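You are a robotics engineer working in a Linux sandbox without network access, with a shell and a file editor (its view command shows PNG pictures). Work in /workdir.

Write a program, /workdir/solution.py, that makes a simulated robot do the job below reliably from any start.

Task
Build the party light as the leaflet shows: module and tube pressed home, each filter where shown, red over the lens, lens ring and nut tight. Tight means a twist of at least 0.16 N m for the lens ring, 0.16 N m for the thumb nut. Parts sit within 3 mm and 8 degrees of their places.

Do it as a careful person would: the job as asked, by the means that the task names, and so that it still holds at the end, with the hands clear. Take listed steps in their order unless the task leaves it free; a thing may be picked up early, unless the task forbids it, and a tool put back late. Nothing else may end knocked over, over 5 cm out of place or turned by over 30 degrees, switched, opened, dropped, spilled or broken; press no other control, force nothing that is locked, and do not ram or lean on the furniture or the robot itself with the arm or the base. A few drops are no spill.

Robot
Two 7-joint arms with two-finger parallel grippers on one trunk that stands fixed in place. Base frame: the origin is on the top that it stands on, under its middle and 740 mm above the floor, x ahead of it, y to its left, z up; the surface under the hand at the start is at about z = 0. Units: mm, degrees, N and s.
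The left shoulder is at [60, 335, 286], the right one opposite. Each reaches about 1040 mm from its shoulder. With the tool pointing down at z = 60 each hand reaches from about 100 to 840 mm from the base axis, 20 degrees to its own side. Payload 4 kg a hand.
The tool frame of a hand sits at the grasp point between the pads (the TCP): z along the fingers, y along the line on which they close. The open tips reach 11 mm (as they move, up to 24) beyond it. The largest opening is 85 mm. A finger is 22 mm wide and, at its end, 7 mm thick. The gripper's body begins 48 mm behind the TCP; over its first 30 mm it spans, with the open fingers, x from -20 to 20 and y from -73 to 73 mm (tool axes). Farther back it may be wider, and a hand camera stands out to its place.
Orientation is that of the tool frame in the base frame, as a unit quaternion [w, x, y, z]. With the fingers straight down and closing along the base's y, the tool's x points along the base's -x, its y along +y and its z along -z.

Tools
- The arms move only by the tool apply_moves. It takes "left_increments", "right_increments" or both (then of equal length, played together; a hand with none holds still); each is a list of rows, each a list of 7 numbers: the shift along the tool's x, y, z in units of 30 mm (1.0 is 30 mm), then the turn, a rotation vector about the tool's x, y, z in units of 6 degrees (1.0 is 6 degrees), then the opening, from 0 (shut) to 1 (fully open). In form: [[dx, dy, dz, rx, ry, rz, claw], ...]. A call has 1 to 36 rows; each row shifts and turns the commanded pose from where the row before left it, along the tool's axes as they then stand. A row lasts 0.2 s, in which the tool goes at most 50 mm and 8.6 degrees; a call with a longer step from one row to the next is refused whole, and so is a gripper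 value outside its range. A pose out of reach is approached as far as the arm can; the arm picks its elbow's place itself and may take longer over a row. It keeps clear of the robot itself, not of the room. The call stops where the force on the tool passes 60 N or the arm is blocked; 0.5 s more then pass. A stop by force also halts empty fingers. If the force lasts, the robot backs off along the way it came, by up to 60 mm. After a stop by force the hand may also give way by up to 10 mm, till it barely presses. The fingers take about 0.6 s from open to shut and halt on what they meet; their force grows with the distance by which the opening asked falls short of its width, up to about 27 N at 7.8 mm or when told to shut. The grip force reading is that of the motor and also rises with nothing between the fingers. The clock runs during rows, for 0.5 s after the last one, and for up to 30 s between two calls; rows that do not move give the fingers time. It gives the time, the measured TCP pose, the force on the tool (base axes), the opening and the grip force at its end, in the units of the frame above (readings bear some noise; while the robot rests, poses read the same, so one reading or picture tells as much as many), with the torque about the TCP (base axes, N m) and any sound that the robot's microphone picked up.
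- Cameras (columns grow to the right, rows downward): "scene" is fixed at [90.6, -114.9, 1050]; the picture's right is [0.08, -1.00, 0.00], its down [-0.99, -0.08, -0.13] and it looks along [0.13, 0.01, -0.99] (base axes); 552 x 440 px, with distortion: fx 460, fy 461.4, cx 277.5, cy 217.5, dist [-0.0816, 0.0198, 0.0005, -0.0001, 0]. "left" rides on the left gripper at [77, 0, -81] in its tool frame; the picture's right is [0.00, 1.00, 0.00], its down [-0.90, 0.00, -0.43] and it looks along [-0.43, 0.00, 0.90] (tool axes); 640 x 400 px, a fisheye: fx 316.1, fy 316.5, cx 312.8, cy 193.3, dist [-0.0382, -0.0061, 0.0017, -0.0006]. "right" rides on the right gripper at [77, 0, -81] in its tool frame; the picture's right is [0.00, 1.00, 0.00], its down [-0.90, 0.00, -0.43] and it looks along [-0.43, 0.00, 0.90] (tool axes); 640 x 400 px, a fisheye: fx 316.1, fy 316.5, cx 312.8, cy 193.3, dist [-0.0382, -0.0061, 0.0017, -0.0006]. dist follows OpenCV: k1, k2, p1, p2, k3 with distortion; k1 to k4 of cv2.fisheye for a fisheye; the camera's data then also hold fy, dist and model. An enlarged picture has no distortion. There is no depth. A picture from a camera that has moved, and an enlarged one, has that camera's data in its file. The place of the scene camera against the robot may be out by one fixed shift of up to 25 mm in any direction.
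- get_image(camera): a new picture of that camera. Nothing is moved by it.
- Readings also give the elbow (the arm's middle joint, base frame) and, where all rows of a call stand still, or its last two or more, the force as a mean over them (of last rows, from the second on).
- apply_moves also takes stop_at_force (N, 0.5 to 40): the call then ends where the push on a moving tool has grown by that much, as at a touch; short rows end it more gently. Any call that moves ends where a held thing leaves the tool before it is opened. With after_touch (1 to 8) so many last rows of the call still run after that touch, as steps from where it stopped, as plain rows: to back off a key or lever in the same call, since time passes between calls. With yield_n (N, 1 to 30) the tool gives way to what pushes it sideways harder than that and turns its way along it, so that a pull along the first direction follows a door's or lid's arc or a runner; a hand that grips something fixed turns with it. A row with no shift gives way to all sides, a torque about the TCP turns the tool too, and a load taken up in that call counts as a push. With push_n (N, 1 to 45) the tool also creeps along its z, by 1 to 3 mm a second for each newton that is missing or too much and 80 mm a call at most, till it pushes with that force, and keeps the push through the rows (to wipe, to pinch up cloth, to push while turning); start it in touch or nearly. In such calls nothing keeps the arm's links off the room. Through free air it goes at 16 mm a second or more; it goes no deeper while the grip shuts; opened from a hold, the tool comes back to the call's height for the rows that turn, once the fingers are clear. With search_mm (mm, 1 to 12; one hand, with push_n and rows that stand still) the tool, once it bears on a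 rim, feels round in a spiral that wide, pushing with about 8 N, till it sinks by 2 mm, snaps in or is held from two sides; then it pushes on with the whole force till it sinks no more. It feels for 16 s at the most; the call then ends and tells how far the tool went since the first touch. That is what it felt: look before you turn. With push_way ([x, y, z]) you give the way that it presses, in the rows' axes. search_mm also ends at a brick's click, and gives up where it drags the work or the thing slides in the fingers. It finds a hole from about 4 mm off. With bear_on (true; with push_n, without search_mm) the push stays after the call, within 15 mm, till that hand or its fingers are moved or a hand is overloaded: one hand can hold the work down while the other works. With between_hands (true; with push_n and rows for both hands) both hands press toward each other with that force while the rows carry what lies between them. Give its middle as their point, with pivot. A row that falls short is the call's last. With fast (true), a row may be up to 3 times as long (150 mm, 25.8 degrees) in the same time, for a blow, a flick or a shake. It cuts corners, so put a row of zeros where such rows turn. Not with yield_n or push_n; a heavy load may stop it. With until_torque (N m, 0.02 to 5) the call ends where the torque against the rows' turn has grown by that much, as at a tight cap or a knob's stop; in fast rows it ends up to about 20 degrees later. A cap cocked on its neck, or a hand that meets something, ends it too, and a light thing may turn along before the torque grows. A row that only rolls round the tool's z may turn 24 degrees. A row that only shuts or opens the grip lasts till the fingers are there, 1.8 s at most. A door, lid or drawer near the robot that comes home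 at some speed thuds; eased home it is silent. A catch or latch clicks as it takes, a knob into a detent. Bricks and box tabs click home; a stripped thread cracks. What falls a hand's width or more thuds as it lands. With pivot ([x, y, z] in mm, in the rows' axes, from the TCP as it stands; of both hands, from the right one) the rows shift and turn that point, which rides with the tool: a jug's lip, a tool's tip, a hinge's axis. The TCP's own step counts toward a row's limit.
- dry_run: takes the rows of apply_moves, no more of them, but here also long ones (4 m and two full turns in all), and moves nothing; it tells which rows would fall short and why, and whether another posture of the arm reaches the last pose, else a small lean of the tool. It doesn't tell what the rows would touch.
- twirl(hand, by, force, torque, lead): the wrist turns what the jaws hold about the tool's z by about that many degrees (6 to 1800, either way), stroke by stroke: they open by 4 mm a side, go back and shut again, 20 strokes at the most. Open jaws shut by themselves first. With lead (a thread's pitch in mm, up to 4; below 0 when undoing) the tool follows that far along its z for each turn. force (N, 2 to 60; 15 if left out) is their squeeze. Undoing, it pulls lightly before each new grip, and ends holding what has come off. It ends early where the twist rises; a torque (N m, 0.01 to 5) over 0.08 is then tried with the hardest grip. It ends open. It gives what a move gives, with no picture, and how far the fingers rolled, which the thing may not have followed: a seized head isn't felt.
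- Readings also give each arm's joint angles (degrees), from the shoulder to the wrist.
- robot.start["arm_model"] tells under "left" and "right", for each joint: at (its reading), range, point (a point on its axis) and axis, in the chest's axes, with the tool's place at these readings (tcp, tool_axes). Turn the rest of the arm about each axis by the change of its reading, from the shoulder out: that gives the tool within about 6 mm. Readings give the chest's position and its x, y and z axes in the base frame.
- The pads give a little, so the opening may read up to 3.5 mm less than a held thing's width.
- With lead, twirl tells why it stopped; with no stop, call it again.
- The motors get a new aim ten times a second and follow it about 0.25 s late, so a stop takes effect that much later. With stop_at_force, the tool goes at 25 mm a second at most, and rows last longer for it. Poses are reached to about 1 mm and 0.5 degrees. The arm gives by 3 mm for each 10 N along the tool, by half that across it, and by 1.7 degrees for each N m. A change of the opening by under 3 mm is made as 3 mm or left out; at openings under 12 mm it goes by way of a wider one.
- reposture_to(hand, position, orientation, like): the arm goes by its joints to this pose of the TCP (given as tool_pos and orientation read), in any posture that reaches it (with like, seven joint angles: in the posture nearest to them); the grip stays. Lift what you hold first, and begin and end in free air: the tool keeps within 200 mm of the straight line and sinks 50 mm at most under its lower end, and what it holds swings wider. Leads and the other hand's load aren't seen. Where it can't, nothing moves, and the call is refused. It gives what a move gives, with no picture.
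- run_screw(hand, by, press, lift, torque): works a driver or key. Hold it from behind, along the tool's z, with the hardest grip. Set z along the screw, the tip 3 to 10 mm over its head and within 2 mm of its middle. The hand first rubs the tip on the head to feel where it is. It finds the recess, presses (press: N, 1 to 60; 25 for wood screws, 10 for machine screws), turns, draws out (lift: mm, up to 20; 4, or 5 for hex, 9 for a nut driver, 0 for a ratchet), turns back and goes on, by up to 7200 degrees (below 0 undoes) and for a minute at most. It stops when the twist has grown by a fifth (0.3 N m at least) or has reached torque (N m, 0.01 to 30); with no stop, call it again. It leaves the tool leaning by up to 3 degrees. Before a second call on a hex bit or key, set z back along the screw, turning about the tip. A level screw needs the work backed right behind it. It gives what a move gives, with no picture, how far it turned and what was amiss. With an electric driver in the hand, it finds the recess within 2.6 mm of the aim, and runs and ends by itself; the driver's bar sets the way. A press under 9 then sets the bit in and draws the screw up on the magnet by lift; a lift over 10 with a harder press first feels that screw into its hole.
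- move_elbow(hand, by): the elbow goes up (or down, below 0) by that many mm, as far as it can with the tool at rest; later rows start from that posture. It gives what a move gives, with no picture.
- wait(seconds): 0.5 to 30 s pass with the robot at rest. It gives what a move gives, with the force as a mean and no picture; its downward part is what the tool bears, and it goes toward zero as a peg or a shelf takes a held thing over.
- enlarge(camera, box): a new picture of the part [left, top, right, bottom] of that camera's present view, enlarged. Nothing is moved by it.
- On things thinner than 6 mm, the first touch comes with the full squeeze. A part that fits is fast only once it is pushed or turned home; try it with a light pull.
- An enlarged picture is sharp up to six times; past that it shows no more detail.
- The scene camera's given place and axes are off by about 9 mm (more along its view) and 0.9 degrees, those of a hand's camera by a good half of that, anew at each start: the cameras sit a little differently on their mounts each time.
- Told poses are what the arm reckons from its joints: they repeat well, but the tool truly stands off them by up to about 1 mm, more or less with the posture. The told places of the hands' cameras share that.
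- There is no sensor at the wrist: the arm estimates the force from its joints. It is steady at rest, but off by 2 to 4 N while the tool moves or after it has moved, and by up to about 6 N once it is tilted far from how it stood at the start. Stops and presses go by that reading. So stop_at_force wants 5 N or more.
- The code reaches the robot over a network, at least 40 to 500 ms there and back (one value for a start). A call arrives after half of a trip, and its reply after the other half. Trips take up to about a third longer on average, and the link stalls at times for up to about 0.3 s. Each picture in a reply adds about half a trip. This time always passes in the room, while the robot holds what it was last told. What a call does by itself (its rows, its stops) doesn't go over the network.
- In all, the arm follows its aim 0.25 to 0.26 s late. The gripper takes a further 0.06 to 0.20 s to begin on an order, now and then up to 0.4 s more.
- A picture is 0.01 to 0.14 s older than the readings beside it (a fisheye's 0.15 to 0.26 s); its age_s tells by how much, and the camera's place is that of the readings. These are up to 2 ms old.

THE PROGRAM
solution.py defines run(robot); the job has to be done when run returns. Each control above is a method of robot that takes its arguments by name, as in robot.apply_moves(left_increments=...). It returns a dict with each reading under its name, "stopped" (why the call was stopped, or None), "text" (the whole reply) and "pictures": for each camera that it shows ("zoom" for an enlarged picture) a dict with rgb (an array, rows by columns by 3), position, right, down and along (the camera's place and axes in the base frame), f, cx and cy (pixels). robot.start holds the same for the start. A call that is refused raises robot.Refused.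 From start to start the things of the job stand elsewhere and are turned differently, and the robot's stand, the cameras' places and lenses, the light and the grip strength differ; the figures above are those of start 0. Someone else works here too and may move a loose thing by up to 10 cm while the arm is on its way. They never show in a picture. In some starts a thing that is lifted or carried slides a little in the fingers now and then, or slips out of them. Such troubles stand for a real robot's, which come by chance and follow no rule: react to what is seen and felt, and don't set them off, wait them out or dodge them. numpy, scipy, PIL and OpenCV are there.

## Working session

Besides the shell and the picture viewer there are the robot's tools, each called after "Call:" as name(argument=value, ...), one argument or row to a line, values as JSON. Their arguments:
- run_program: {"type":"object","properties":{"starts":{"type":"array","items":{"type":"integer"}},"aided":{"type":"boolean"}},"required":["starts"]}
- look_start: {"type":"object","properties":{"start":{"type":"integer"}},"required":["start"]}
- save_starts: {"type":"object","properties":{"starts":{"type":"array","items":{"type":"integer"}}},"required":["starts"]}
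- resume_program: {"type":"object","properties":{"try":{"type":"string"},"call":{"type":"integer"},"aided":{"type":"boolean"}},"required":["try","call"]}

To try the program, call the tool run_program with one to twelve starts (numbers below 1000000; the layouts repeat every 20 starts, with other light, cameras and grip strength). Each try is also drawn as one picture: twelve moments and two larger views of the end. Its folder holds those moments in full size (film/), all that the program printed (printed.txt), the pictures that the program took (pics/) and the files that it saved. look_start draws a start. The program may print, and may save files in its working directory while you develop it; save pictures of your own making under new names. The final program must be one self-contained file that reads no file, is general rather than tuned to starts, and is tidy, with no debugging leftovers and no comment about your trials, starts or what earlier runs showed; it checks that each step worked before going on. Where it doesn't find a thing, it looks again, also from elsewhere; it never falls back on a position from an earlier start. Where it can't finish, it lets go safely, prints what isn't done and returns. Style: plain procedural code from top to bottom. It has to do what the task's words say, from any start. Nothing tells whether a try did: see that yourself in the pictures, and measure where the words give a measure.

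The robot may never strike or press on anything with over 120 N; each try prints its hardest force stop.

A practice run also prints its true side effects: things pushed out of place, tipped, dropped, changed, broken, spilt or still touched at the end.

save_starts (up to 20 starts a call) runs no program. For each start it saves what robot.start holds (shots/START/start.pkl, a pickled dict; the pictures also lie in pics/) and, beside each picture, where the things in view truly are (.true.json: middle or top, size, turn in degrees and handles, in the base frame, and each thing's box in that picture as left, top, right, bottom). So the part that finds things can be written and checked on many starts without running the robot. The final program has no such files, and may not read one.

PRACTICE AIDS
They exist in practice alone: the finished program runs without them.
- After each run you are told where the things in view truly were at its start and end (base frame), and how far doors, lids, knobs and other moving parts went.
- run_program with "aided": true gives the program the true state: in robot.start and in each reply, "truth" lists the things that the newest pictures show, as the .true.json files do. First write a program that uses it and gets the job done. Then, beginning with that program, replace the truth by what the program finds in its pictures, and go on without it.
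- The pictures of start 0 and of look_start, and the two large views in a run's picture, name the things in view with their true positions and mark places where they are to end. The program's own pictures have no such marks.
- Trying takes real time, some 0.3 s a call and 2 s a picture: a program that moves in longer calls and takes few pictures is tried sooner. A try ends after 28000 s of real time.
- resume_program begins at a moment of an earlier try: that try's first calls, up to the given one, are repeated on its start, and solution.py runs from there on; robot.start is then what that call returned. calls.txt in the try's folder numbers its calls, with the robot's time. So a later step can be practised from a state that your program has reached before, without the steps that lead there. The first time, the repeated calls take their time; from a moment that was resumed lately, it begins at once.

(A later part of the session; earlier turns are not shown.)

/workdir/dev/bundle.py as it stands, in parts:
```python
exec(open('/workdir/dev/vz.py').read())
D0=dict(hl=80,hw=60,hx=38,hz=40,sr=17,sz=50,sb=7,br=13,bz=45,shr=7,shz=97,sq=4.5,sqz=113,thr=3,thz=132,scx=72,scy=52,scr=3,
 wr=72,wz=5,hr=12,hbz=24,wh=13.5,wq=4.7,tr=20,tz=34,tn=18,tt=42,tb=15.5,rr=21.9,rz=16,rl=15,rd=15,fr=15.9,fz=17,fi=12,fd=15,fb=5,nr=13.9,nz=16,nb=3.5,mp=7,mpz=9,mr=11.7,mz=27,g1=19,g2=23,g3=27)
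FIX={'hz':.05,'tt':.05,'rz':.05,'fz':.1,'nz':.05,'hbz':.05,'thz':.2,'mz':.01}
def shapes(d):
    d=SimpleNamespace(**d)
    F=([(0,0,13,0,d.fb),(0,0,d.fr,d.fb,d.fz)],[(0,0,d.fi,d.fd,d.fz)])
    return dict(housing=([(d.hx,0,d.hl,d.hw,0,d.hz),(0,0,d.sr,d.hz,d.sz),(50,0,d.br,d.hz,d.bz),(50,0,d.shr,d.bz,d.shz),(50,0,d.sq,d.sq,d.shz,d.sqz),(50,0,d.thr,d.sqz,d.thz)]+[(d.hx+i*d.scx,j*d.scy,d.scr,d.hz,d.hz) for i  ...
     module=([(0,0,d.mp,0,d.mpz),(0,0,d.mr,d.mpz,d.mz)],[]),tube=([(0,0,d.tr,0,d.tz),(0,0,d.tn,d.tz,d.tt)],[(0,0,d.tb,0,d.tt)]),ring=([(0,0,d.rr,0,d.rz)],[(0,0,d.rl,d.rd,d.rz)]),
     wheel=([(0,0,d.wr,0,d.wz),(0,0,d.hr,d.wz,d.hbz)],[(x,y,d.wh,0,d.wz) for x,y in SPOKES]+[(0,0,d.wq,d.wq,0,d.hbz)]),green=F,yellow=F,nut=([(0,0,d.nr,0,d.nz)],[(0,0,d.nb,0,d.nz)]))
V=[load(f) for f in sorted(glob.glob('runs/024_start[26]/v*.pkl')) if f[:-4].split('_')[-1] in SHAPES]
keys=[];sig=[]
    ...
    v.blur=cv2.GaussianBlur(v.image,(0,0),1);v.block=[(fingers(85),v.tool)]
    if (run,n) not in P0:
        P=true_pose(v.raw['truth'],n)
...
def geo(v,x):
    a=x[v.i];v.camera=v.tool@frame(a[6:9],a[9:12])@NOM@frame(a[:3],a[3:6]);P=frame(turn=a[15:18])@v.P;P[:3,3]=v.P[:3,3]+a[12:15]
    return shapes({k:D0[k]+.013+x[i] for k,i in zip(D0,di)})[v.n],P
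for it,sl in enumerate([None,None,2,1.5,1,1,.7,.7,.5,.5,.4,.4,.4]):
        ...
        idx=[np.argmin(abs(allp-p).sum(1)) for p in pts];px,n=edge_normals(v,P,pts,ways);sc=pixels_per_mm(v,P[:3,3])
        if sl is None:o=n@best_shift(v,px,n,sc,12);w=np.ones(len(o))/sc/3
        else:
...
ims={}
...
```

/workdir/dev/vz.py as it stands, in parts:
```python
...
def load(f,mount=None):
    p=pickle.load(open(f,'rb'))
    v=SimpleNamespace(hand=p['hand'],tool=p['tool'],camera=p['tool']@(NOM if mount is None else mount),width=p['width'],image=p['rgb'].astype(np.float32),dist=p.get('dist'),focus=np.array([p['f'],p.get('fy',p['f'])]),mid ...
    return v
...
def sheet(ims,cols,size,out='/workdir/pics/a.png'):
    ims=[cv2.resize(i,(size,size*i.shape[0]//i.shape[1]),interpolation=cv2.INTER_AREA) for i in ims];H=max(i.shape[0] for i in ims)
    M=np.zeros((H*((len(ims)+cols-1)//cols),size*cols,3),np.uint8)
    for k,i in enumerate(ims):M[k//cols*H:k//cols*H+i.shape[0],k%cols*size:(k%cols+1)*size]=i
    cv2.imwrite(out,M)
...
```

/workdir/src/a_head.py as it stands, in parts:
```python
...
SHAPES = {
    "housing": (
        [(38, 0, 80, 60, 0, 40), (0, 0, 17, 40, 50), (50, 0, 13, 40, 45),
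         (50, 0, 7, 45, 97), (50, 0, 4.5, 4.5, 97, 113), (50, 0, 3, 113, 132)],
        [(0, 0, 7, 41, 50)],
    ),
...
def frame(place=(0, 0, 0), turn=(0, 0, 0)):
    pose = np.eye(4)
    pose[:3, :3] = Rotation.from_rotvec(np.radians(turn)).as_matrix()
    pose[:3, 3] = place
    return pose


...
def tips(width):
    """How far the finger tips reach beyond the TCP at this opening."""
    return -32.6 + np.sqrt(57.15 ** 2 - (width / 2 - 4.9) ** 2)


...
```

View /workdir/pics/a.png

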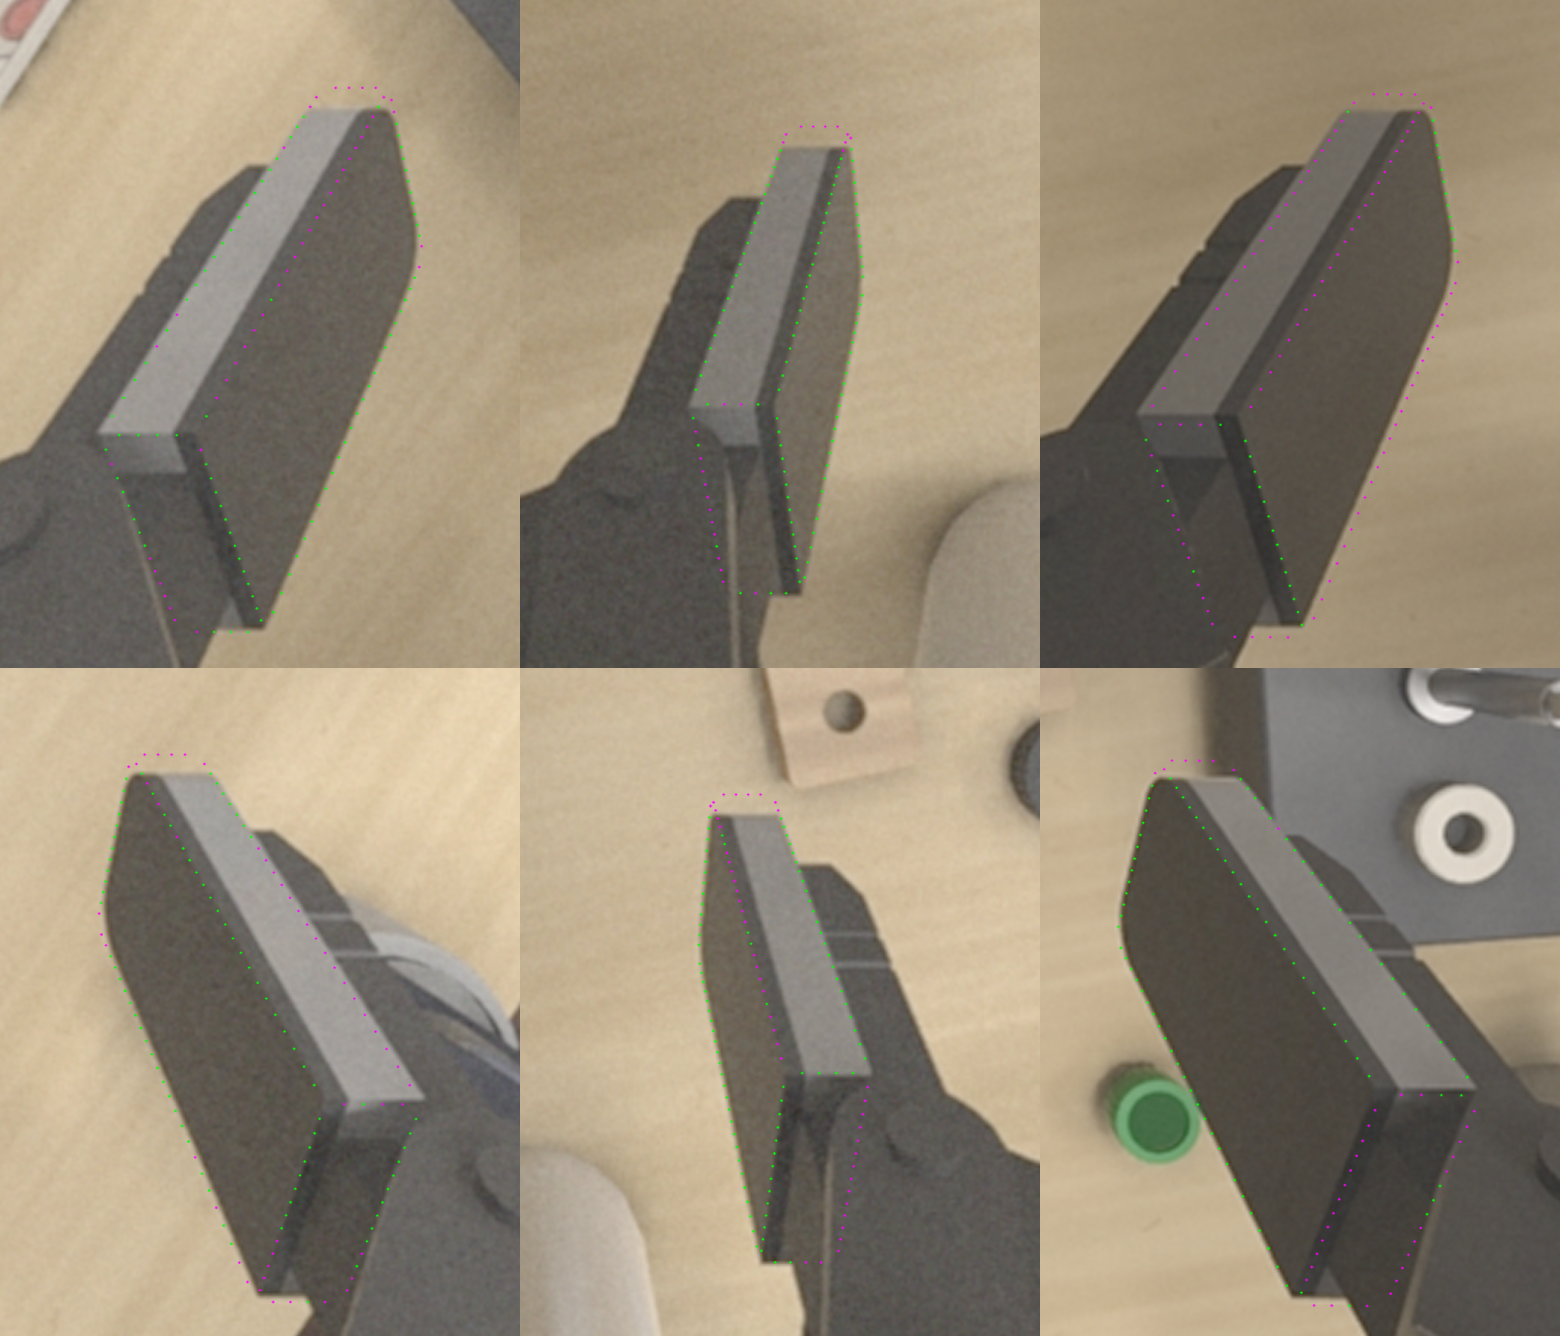

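```bash
cd /workdir && python3 - <<'EOF'
s=open('dev/bundle.py').read()
s=s.replace("g1=19,g2=23,g3=27)","g1=20.2,gw=1.2,gr=20.25,tc=.8,tc2=.8,px=11,go=0,si=1.3,th=6.5,to=0,pl=37.5,gb=6)")
s=s.replace("hl=80,hw=60","hl=79.3,hw=59.4").replace("sr=17,sz=50","sr=16.5,sz=51").replace("sq=4.5,sqz=113","sq=4,sqz=112").replace("scx=72,scy=52,scr=3","scx=71,scy=51,scr=2.5").replace("wz=5,","wz=6,").replace("wq=4.7","wq=4.4").replace("fb=5","fb=6").replace("rd=15","rd=14").replace("bz=45","bz=46")
s=s.replace("tube=([(0,0,d.tr,0,d.tz),(0,0,d.tn,d.tz,d.tt)],","tube=([(0,0,d.tr,0,d.tz-d.tc),(0,0,d.tn,d.tz,d.tt-d.tc2),(0,0,d.tn-d.tc2,d.tt,d.tt)]+[(0,0,d.gr,d.g1+4*i,d.g1+4*i+d.gw) for i in range(3)],").replace("tn=18","tn=18")
s=s.replace("def shapes(d):","def shapes(d,w=85):").replace("return dict(housing=","return dict(fingers=([(0,j*(w/2+d.go+(a+b)/2),d.px,(b-a)/2,tips(w)+d.to-d.pl,tips(w)+d.to) for j in(1,-1) for a,b in((0,d.si),(d.si,d.th))],[]),housing=")
s=s.replace("in SHAPES]","in [*SHAPES,'fingers']];V=[v for v in V if v.width>20]")
s=s.replace("    if (run,n) not in P0:","    if n=='fingers':v.block=[];P0[run,n]=v.tool\n    if (run,n) not in P0:")
s=s.replace("    return shapes({k:D0[k]+.013+x[i] for k,i in zip(D0,di)})[v.n],P","    if v.n=='fingers':P=v.tool@frame(a[6:9],a[9:12])\n    return shapes({k:D0[k]+.013+x[i] for k,i in zip(D0,di)},v.width)[v.n],P")
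s=s.replace("if sl is None:o=","if sl is None and v.n=='fingers':continue\n        if sl is None:o=")
s=s.replace("M={}","print([(v.width,v.file[9:]) for v in V if v.n=='fingers'][:4]);M={}")
open('dev/bundle.py','w').write(s)
EOF
time python3 dev/bundle.py; python3 - <<'EOF'
exec(open('/workdir/dev/vz.py').read())
I=pickle.load(open('/tmp/ims.pkl','rb'));g=lambda n,k:[v for f,v in I.items() if n in f][k]
sheet([g('tube',0),g('tube',3),g('fingers',3)],3,560)
EOF
```

```text
[0.9  0.81 0.92 0.86 0.91 0.77 0.83 0.75 0.96 1.   0.87 0.92 0.97 0.99 0.79 0.82 0.8  0.85 0.92 0.82 0.84 0.81 0.96 0.94 0.93 0.7  0.81 0.97 0.74 0.71 0.73 0.69 0.93 0.84 0.78 0.77 0.61 0.83 0.98
 0.91 0.98 0.94 0.91 0.86 0.82 0.86 0.87 0.92 0.77 0.87 0.94 0.93 0.96 0.98 0.93 0.99]
{'hl': 79.2, 'hw': 59.39, 'hx': 37.98, 'hz': 39.99, 'sr': 16.43, 'sz': 50.74, 'sb': 7.21, 'br': 12.76, 'bz': 46.47, 'shr': 6.93, 'shz': 97.46, 'sq': 3.97, 'sqz': 111.69, 'thr': 2.92, 'thz': 131.88, 'scx': 71.02, 'scy': 51.04, 'scr': 2.37, 'wr': 71.68, 'wz': 6.0, 'hr': 12.24, 'hbz': 24.0, 'wh': 13.59, 'wq': 4.4, 'tr': 20.01, 'tz': 34.7, 'tn': 17.83, 'tt': 42.01, 'tb': 15.48, 'rr': 21.76, 'rz': 15.98, 'rl': 14.99, 'rd': 14.07, 'fr': 15.61, 'fz': 17.03, 'fi': 11.72, 'fd': 14.83, 'fb': 6.01, 'nr': 14.05, 'nz': 16.0, 'nb': 3.52, 'mp': 7.02, 'mpz': 9.05, 'mr': 11.38, 'mz': 27.0, 'g1': 20.54, 'gw': 1.35, 'gr': 20.41, 'tc': 1.11, 'tc2': 0.8, 'px': 10.97, 'go': 0.16, 'si': 1.54, 'th': 6.6, 'to': 0.39, 'pl': 37.41, 'gb': 6.0}
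[(85.1, 'start2/v002_fingers.pkl'), (40.9, 'start2/v003_fingers.pkl'), (85.1, 'start2/v005_fingers.pkl'), (85.1, 'start2/v007_fingers.pkl')]
('024_start2', 'left') [ 0.3  -3.82  0.45  0.1  -0.33  0.14] [0.12 0.13 0.16 0.05 0.05 0.05]
('024_start2', 'right') [-3.76  3.39 -0.81 -0.37  0.3  -0.14] [0.1  0.12 0.15 0.04 0.04 0.04]
('024_start6', 'left') [-3.97  3.27  2.86 -0.19 -0.03 -0.65] [0.12 0.13 0.17 0.05 0.05 0.05]
('024_start6', 'right') [-1.35  1.83  0.24 -0.43  0.18  0.07] [0.11 0.12 0.15 0.04 0.05 0.04]
view noise [0.19 0.12 0.16 0.01 0.01 0.01]
{('024_start2', 'fingers'): [0.0, 0.0], ('024_start2', 'housing'): [-0.4, -0.0], ('024_start2', 'ring'): [-0.6, 0.1], ('024_start2', 'module'): [-1.6, 0.5], ('024_start2', 'green'): [-0.3, -0.2], ('024_start2', 'wheel'): [-0.2, -0.2], ('024_start2', 'tube'): [-0.2, -0.2], ('024_start2', 'nut'): [0.0, -0.7], ('024_start6', 'fingers'): [0.0, 0.0], ('024_start6', 'housing'): [-0.2, 0.3], ('024_start6', 'tube'): [0.1, 0.8], ('024_start6', 'ring'): [-0.6, 0.1], ('024_start6', 'module'): [0.9, 0.1], ('024_start6', 'wheel'): [0.0, 0.2], ('024_start6', 'nut'): [-0.4, 0.1], ('024_start6', 'yellow'): [-0.5, 0.1]}
real	0m35.948s
user	0m57.900s
sys	0m1.858s
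```

View /workdir/pics/a.png

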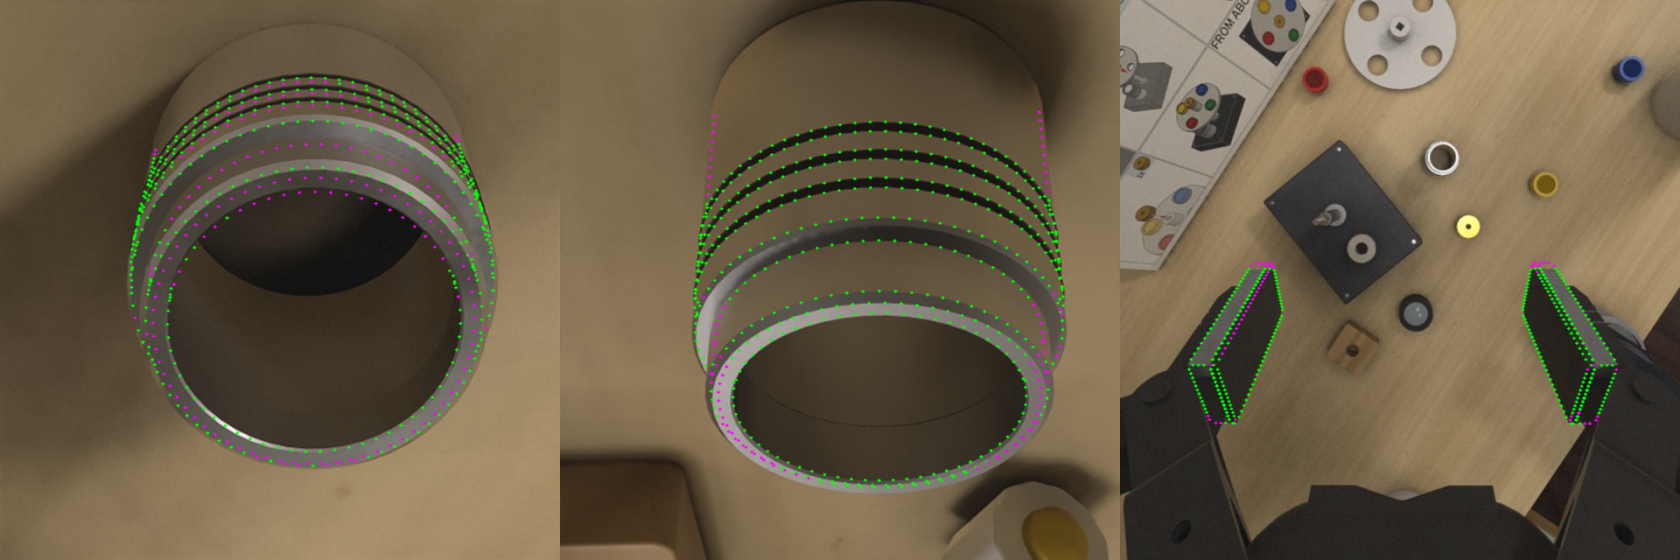

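```bash
cd /workdir && ls -la . src dev && cat src/a_head.py
```

```text
.:
total 52
drwxr-xr-x  8 agent agent  4096 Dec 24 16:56 .
drwxr-xr-x 22 root  root   4096 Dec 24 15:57 ..
drwxr-xr-x  2 agent agent  4096 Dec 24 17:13 dev
drwxr-xr-x  2 agent agent  4096 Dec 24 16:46 pics
drwxr-xr-x 27 agent agent  4096 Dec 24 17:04 runs
drwxr-xr-x 42 agent agent  4096 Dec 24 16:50 shots
-rw-r--r--  1 agent agent 17430 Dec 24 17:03 solution.py
drwxr-xr-x  2 agent agent  4096 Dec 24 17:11 src
drwxr-xr-x  3 agent agent  4096 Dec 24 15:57 start0

dev:
total 108
drwxr-xr-x 2 agent agent  4096 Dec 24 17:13 .
drwxr-xr-x 8 agent agent  4096 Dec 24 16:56 ..
-rw-r--r-- 1 agent agent  4552 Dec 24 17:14 bundle.py
-rw-r--r-- 1 agent agent  2191 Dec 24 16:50 cstat.py
-rw-r--r-- 1 agent agent  1120 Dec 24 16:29 e1.py
-rw-r--r-- 1 agent agent   492 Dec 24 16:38 e2.py
-rw-r--r-- 1 agent agent  3436 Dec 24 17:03 e3.py
-rw-r--r-- 1 agent agent  1167 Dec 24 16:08 grid.py
-rw-r--r-- 1 agent agent   956 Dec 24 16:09 leaf.py
-rw-r--r-- 1 agent agent  7263 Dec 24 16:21 lib0.py
-rw-r--r-- 1 agent agent  2575 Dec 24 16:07 meas.py
-rw-r--r-- 1 agent agent  1506 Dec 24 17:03 mock.py
-rw-r--r-- 1 agent agent   629 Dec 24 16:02 mont.py
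-rw-r--r-- 1 agent agent   852 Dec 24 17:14 mounts.pkl
-rw-r--r-- 1 agent agent   866 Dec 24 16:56 ortho.py
-rw-r--r-- 1 agent agent   223 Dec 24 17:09 pk.py
-rw-r--r-- 1 agent agent 21998 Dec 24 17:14 poses.pkl
-rw-r--r-- 1 agent agent   685 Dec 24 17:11 t1.py
-rw-r--r-- 1 agent agent  1204 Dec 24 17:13 t2.py
-rw-r--r-- 1 agent agent  1911 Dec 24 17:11 vz.py

src:
total 32
drwxr-xr-x 2 agent agent 4096 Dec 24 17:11 .
drwxr-xr-x 8 agent agent 4096 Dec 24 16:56 ..
-rw-r--r-- 1 agent agent 7631 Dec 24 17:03 a_head.py
-rw-r--r-- 1 agent agent 6363 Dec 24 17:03 b_move.py
-rw-r--r-- 1 agent agent 7885 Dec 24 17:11 c_see.py
"""Builds the party light: module, tube, lens ring, wheel, four filters, thumb nut.

The hand cameras find each part by its colours and then fit its edges. A part is
measured on the table, again in the fingers and again when it has been let go.
Lengths are in mm and angles in degrees. A tool pose is (x, y, z, yaw, pitch):
yaw is the heading of the camera's side, and pitch leans the fingers that way.
The pose of a thing is a 4 x 4 matrix with its origin at the foot of its axis.
"""
from types import SimpleNamespace

import cv2
import numpy as np
from scipy.ndimage import distance_transform_edt, map_coordinates
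from scipy.spatial.transform import Rotation

UP = np.array([0.0, 0.0, 1.0])
SIDE = {"left": 1, "right": -1}
OTHER = {"left": "right", "right": "left"}
UPPER_ARM, FOREARM, WRIST = 420.8, 314.4, 309.5
HIGH = 350

# A shape is (solids, hollows). Each of them is a drum (x, y, radius, foot, top)
# or a box (x, y, half length, half width, foot, top).
SPOKES = [(50, 0), (0, 50), (-50, 0), (0, -50)]
FILTER = ([(0, 0, 13, 0, 5), (0, 0, 15.9, 5, 17)], [(0, 0, 12, 15, 17)])
SHAPES = {
    "housing": (
        [(38, 0, 80, 60, 0, 40), (0, 0, 17, 40, 50), (50, 0, 13, 40, 45),
         (50, 0, 7, 45, 97), (50, 0, 4.5, 4.5, 97, 113), (50, 0, 3, 113, 132)],
        [(0, 0, 7, 41, 50)],
    ),
    "module": ([(0, 0, 7, 0, 9), (0, 0, 11.7, 9, 27)], []),
    "tube": ([(0, 0, 20, 0, 34), (0, 0, 18, 34, 42)], [(0, 0, 15.5, 0, 42)]),
    "ring": ([(0, 0, 21.9, 0, 16)], [(0, 0, 15, 15.5, 16)]),
    "wheel": (
        [(0, 0, 72, 0, 5), (0, 0, 12, 5, 24)],
        [(x, y, 13.5, 0, 5) for x, y in SPOKES] + [(0, 0, 4.7, 4.7, 0, 24)],
    ),
    "red": FILTER, "yellow": FILTER, "blue": FILTER, "green": FILTER,
    "nut": ([(0, 0, 13.9, 0, 16)], [(0, 0, 3.5, 0, 16)]),
}

state = SimpleNamespace()


class Trouble(Exception):
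    """A step did not go as planned."""


# ---------------------------------------------------------------- geometry

def frame(place=(0, 0, 0), turn=(0, 0, 0)):
    pose = np.eye(4)
    pose[:3, :3] = Rotation.from_rotvec(np.radians(turn)).as_matrix()
    pose[:3, 3] = place
    return pose


def carried(pose, points):
    return points @ pose[:3, :3].T + pose[:3, 3]


def local(pose, points):
    return (points - pose[:3, 3]) @ pose[:3, :3]


def heading(vector):
    return np.degrees(np.arctan2(vector[..., 1], vector[..., 0]))


def wrapped(angle):
    return (angle + 180) % 360 - 180


def length(vector):
    return np.linalg.norm(vector, axis=-1)


def circle(radius, count):
    angle = np.linspace(0, 2 * np.pi, count, endpoint=False)
    return radius * np.c_[np.cos(angle), np.sin(angle), 0 * angle]


def gap_to_solid(solid, points):
    x, y, z = points[..., 0] - solid[0], points[..., 1] - solid[1], points[..., 2]
    if len(solid) == 5:
        sideways = np.hypot(x, y) - solid[2]
    else:
        sideways = np.maximum(abs(x) - solid[2], abs(y) - solid[3])
    return np.maximum(sideways, np.maximum(solid[-2] - z, z - solid[-1]))


def gap_to(shape, pose, points):
    """How far points are from a shape; below zero inside it."""
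    points = local(pose, points)
    gap = np.min([gap_to_solid(solid, points) for solid in shape[0]], axis=0)
    for *outline, foot, top in shape[1]:
        gap = np.maximum(gap, -gap_to_solid((*outline, foot - 0.3, top + 0.3), points))
    return gap


# ---------------------------------------------------------------- the arms

def tool_axes(poses):
    yaw, pitch = np.radians(poses[..., 3]), np.radians(poses[..., 4])
    c, s, cp, sp = np.cos(yaw), np.sin(yaw), np.cos(pitch), np.sin(pitch)
    rows = [[c * cp, s, c * sp], [s * cp, -c, s * sp], [sp, 0 * c, -cp]]
    return np.stack([np.stack(row, -1) for row in rows], -2)


def tool_frame(pose):
    result = frame(pose[:3])
    result[:3, :3] = tool_axes(np.asarray(pose, float))
    return result


def raised(pose, by):
    return pose + np.array([0, 0, by, 0, 0])


def tips(width):
    """How far the finger tips reach beyond the TCP at this opening."""
    return -32.6 + np.sqrt(57.15 ** 2 - (width / 2 - 4.9) ** 2)


def shoulder(hand):
    return np.array([60.0, 330.0 * SIDE[hand], 286.0])


def posture(hand, poses):
    """The joint angles that reach these poses with the elbow up."""
    axes = tool_axes(poses)
    along = axes[..., 2]
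    reach = poses[..., :3] - WRIST * along - shoulder(hand)
    span, swing = length(reach), np.radians(heading(reach))

    def corner(a, b, opposite):
        return np.arccos(np.clip((a * a + b * b - opposite ** 2) / (2 * a * b), -1, 1))

    def about(axis, a, b):
        return np.arctan2(np.sum(np.cross(a, b) * axis, -1), np.sum(a * b, -1))

    bend = np.pi - corner(UPPER_ARM, FOREARM, span)
    lean = np.arccos(reach[..., 2] / span) - corner(UPPER_ARM, span, FOREARM)
    outward = np.stack([np.cos(swing), np.sin(swing), 0 * swing], -1)
    fore = outward * np.sin(lean + bend)[..., None] + UP * np.cos(lean + bend)[..., None]
    hinge = np.cross(fore, along)
    side = SIDE[hand]
    joints = [-side * swing, lean, 0 * lean, bend, side * about(fore, np.cross(UP, outward), hinge),
              np.arccos(np.clip(np.sum(fore * along, -1), -1, 1)),
              side * about(along, hinge, -axes[..., 1])]
    return np.degrees(np.stack(joints, -1))


def arm_chain(hand, joints):
    """Shoulder, elbow, wrist and TCP for rows of joint angles, and the tool's axes."""
    rolls = joints[:, ::2] * SIDE[hand] * [-1, 1, 1, 1] + [0, 0, 0, 180]
    turn, places = Rotation.identity(), [shoulder(hand) + 0 * joints[:, :3]]
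    for i, link in enumerate((UPPER_ARM, FOREARM, WRIST)):
        turn = turn * Rotation.from_euler("ZY", np.c_[rolls[:, i], joints[:, 2 * i + 1]], degrees=True)
        places.append(places[-1] + turn.apply(link * UP))
    return np.stack(places, 1), (turn * Rotation.from_rotvec(rolls[:, 3:] * UP, degrees=True)).as_matrix()


def joint_room(joints):
    """Degrees left to the nearest end of the joints' useful ranges."""
    low = np.array([-150, -110, -90, 22, -125, -90, -169])
    high = np.array([150, 110, 90, 141, 125, 112, 169])
    return np.minimum(joints - low, high - joints).min(-1)


def arm_balls(hand, joints, width, load=()):
    """Balls that cover load, hand and forearm: their middles, radii, and a weight for each one's gap."""
    half, end = width / 2, tips(width)
    pairs = [(7.5, half + 3.8, end - 3.5, 3.8, 3), (5, half + 8, end - 13, 7.5, 2),
             (4, half + 11, end - 26, 10, 2), (0, half + 19, end - 48, 16, 1),
             (0, 18, -68, 22, 1), (0, 52, -70, 22, 1)]
    balls = [(i * x, j * y, z, r, w) for x, y, z, r, w in pairs for i in {1, -1 if x else 1} for j in (1, -1)]
    balls += [(x, j * y, z, r, 1) for x, y, z, r in [(81, 10, -98, 24), (57, 22, -150, 34)] for j in (1, -1)]
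    balls += [(-40, 0, -102, 26, 1)] + [(0, 0, -z, 46, 1) for z in range(110, 311, 40)]
    balls = np.array(balls + [(*point, 0, 1) for point in load], float)
    places, axes = arm_chain(hand, joints)
    middles = places[:, 3:] + balls[:, :3] @ axes.transpose(0, 2, 1)
    forearm = places[:, 2:3] + np.linspace(0.2, 1, 5)[:, None] * (places[:, 1:2] - places[:, 2:3])
    return np.concatenate([middles, forearm], 1), np.r_[balls[:, 3], [55] * 5], np.r_[balls[:, 4], [1] * 5]


def fingers(width):
    """The two fingers as a shape in the tool frame, a little larger than they are."""
    half, end = width / 2, tips(width)
    steps = [(4, 11.5, 4.3, end - 39, end + 0.5), (11, 12, 6, end - 45, end - 5),
             (17, 15, 17, end - 90, end - 30)]
    return [(0, j * (half + y), hx, hy, low, high) for y, hx, hy, low, high in steps for j in (1, -1)], []
```

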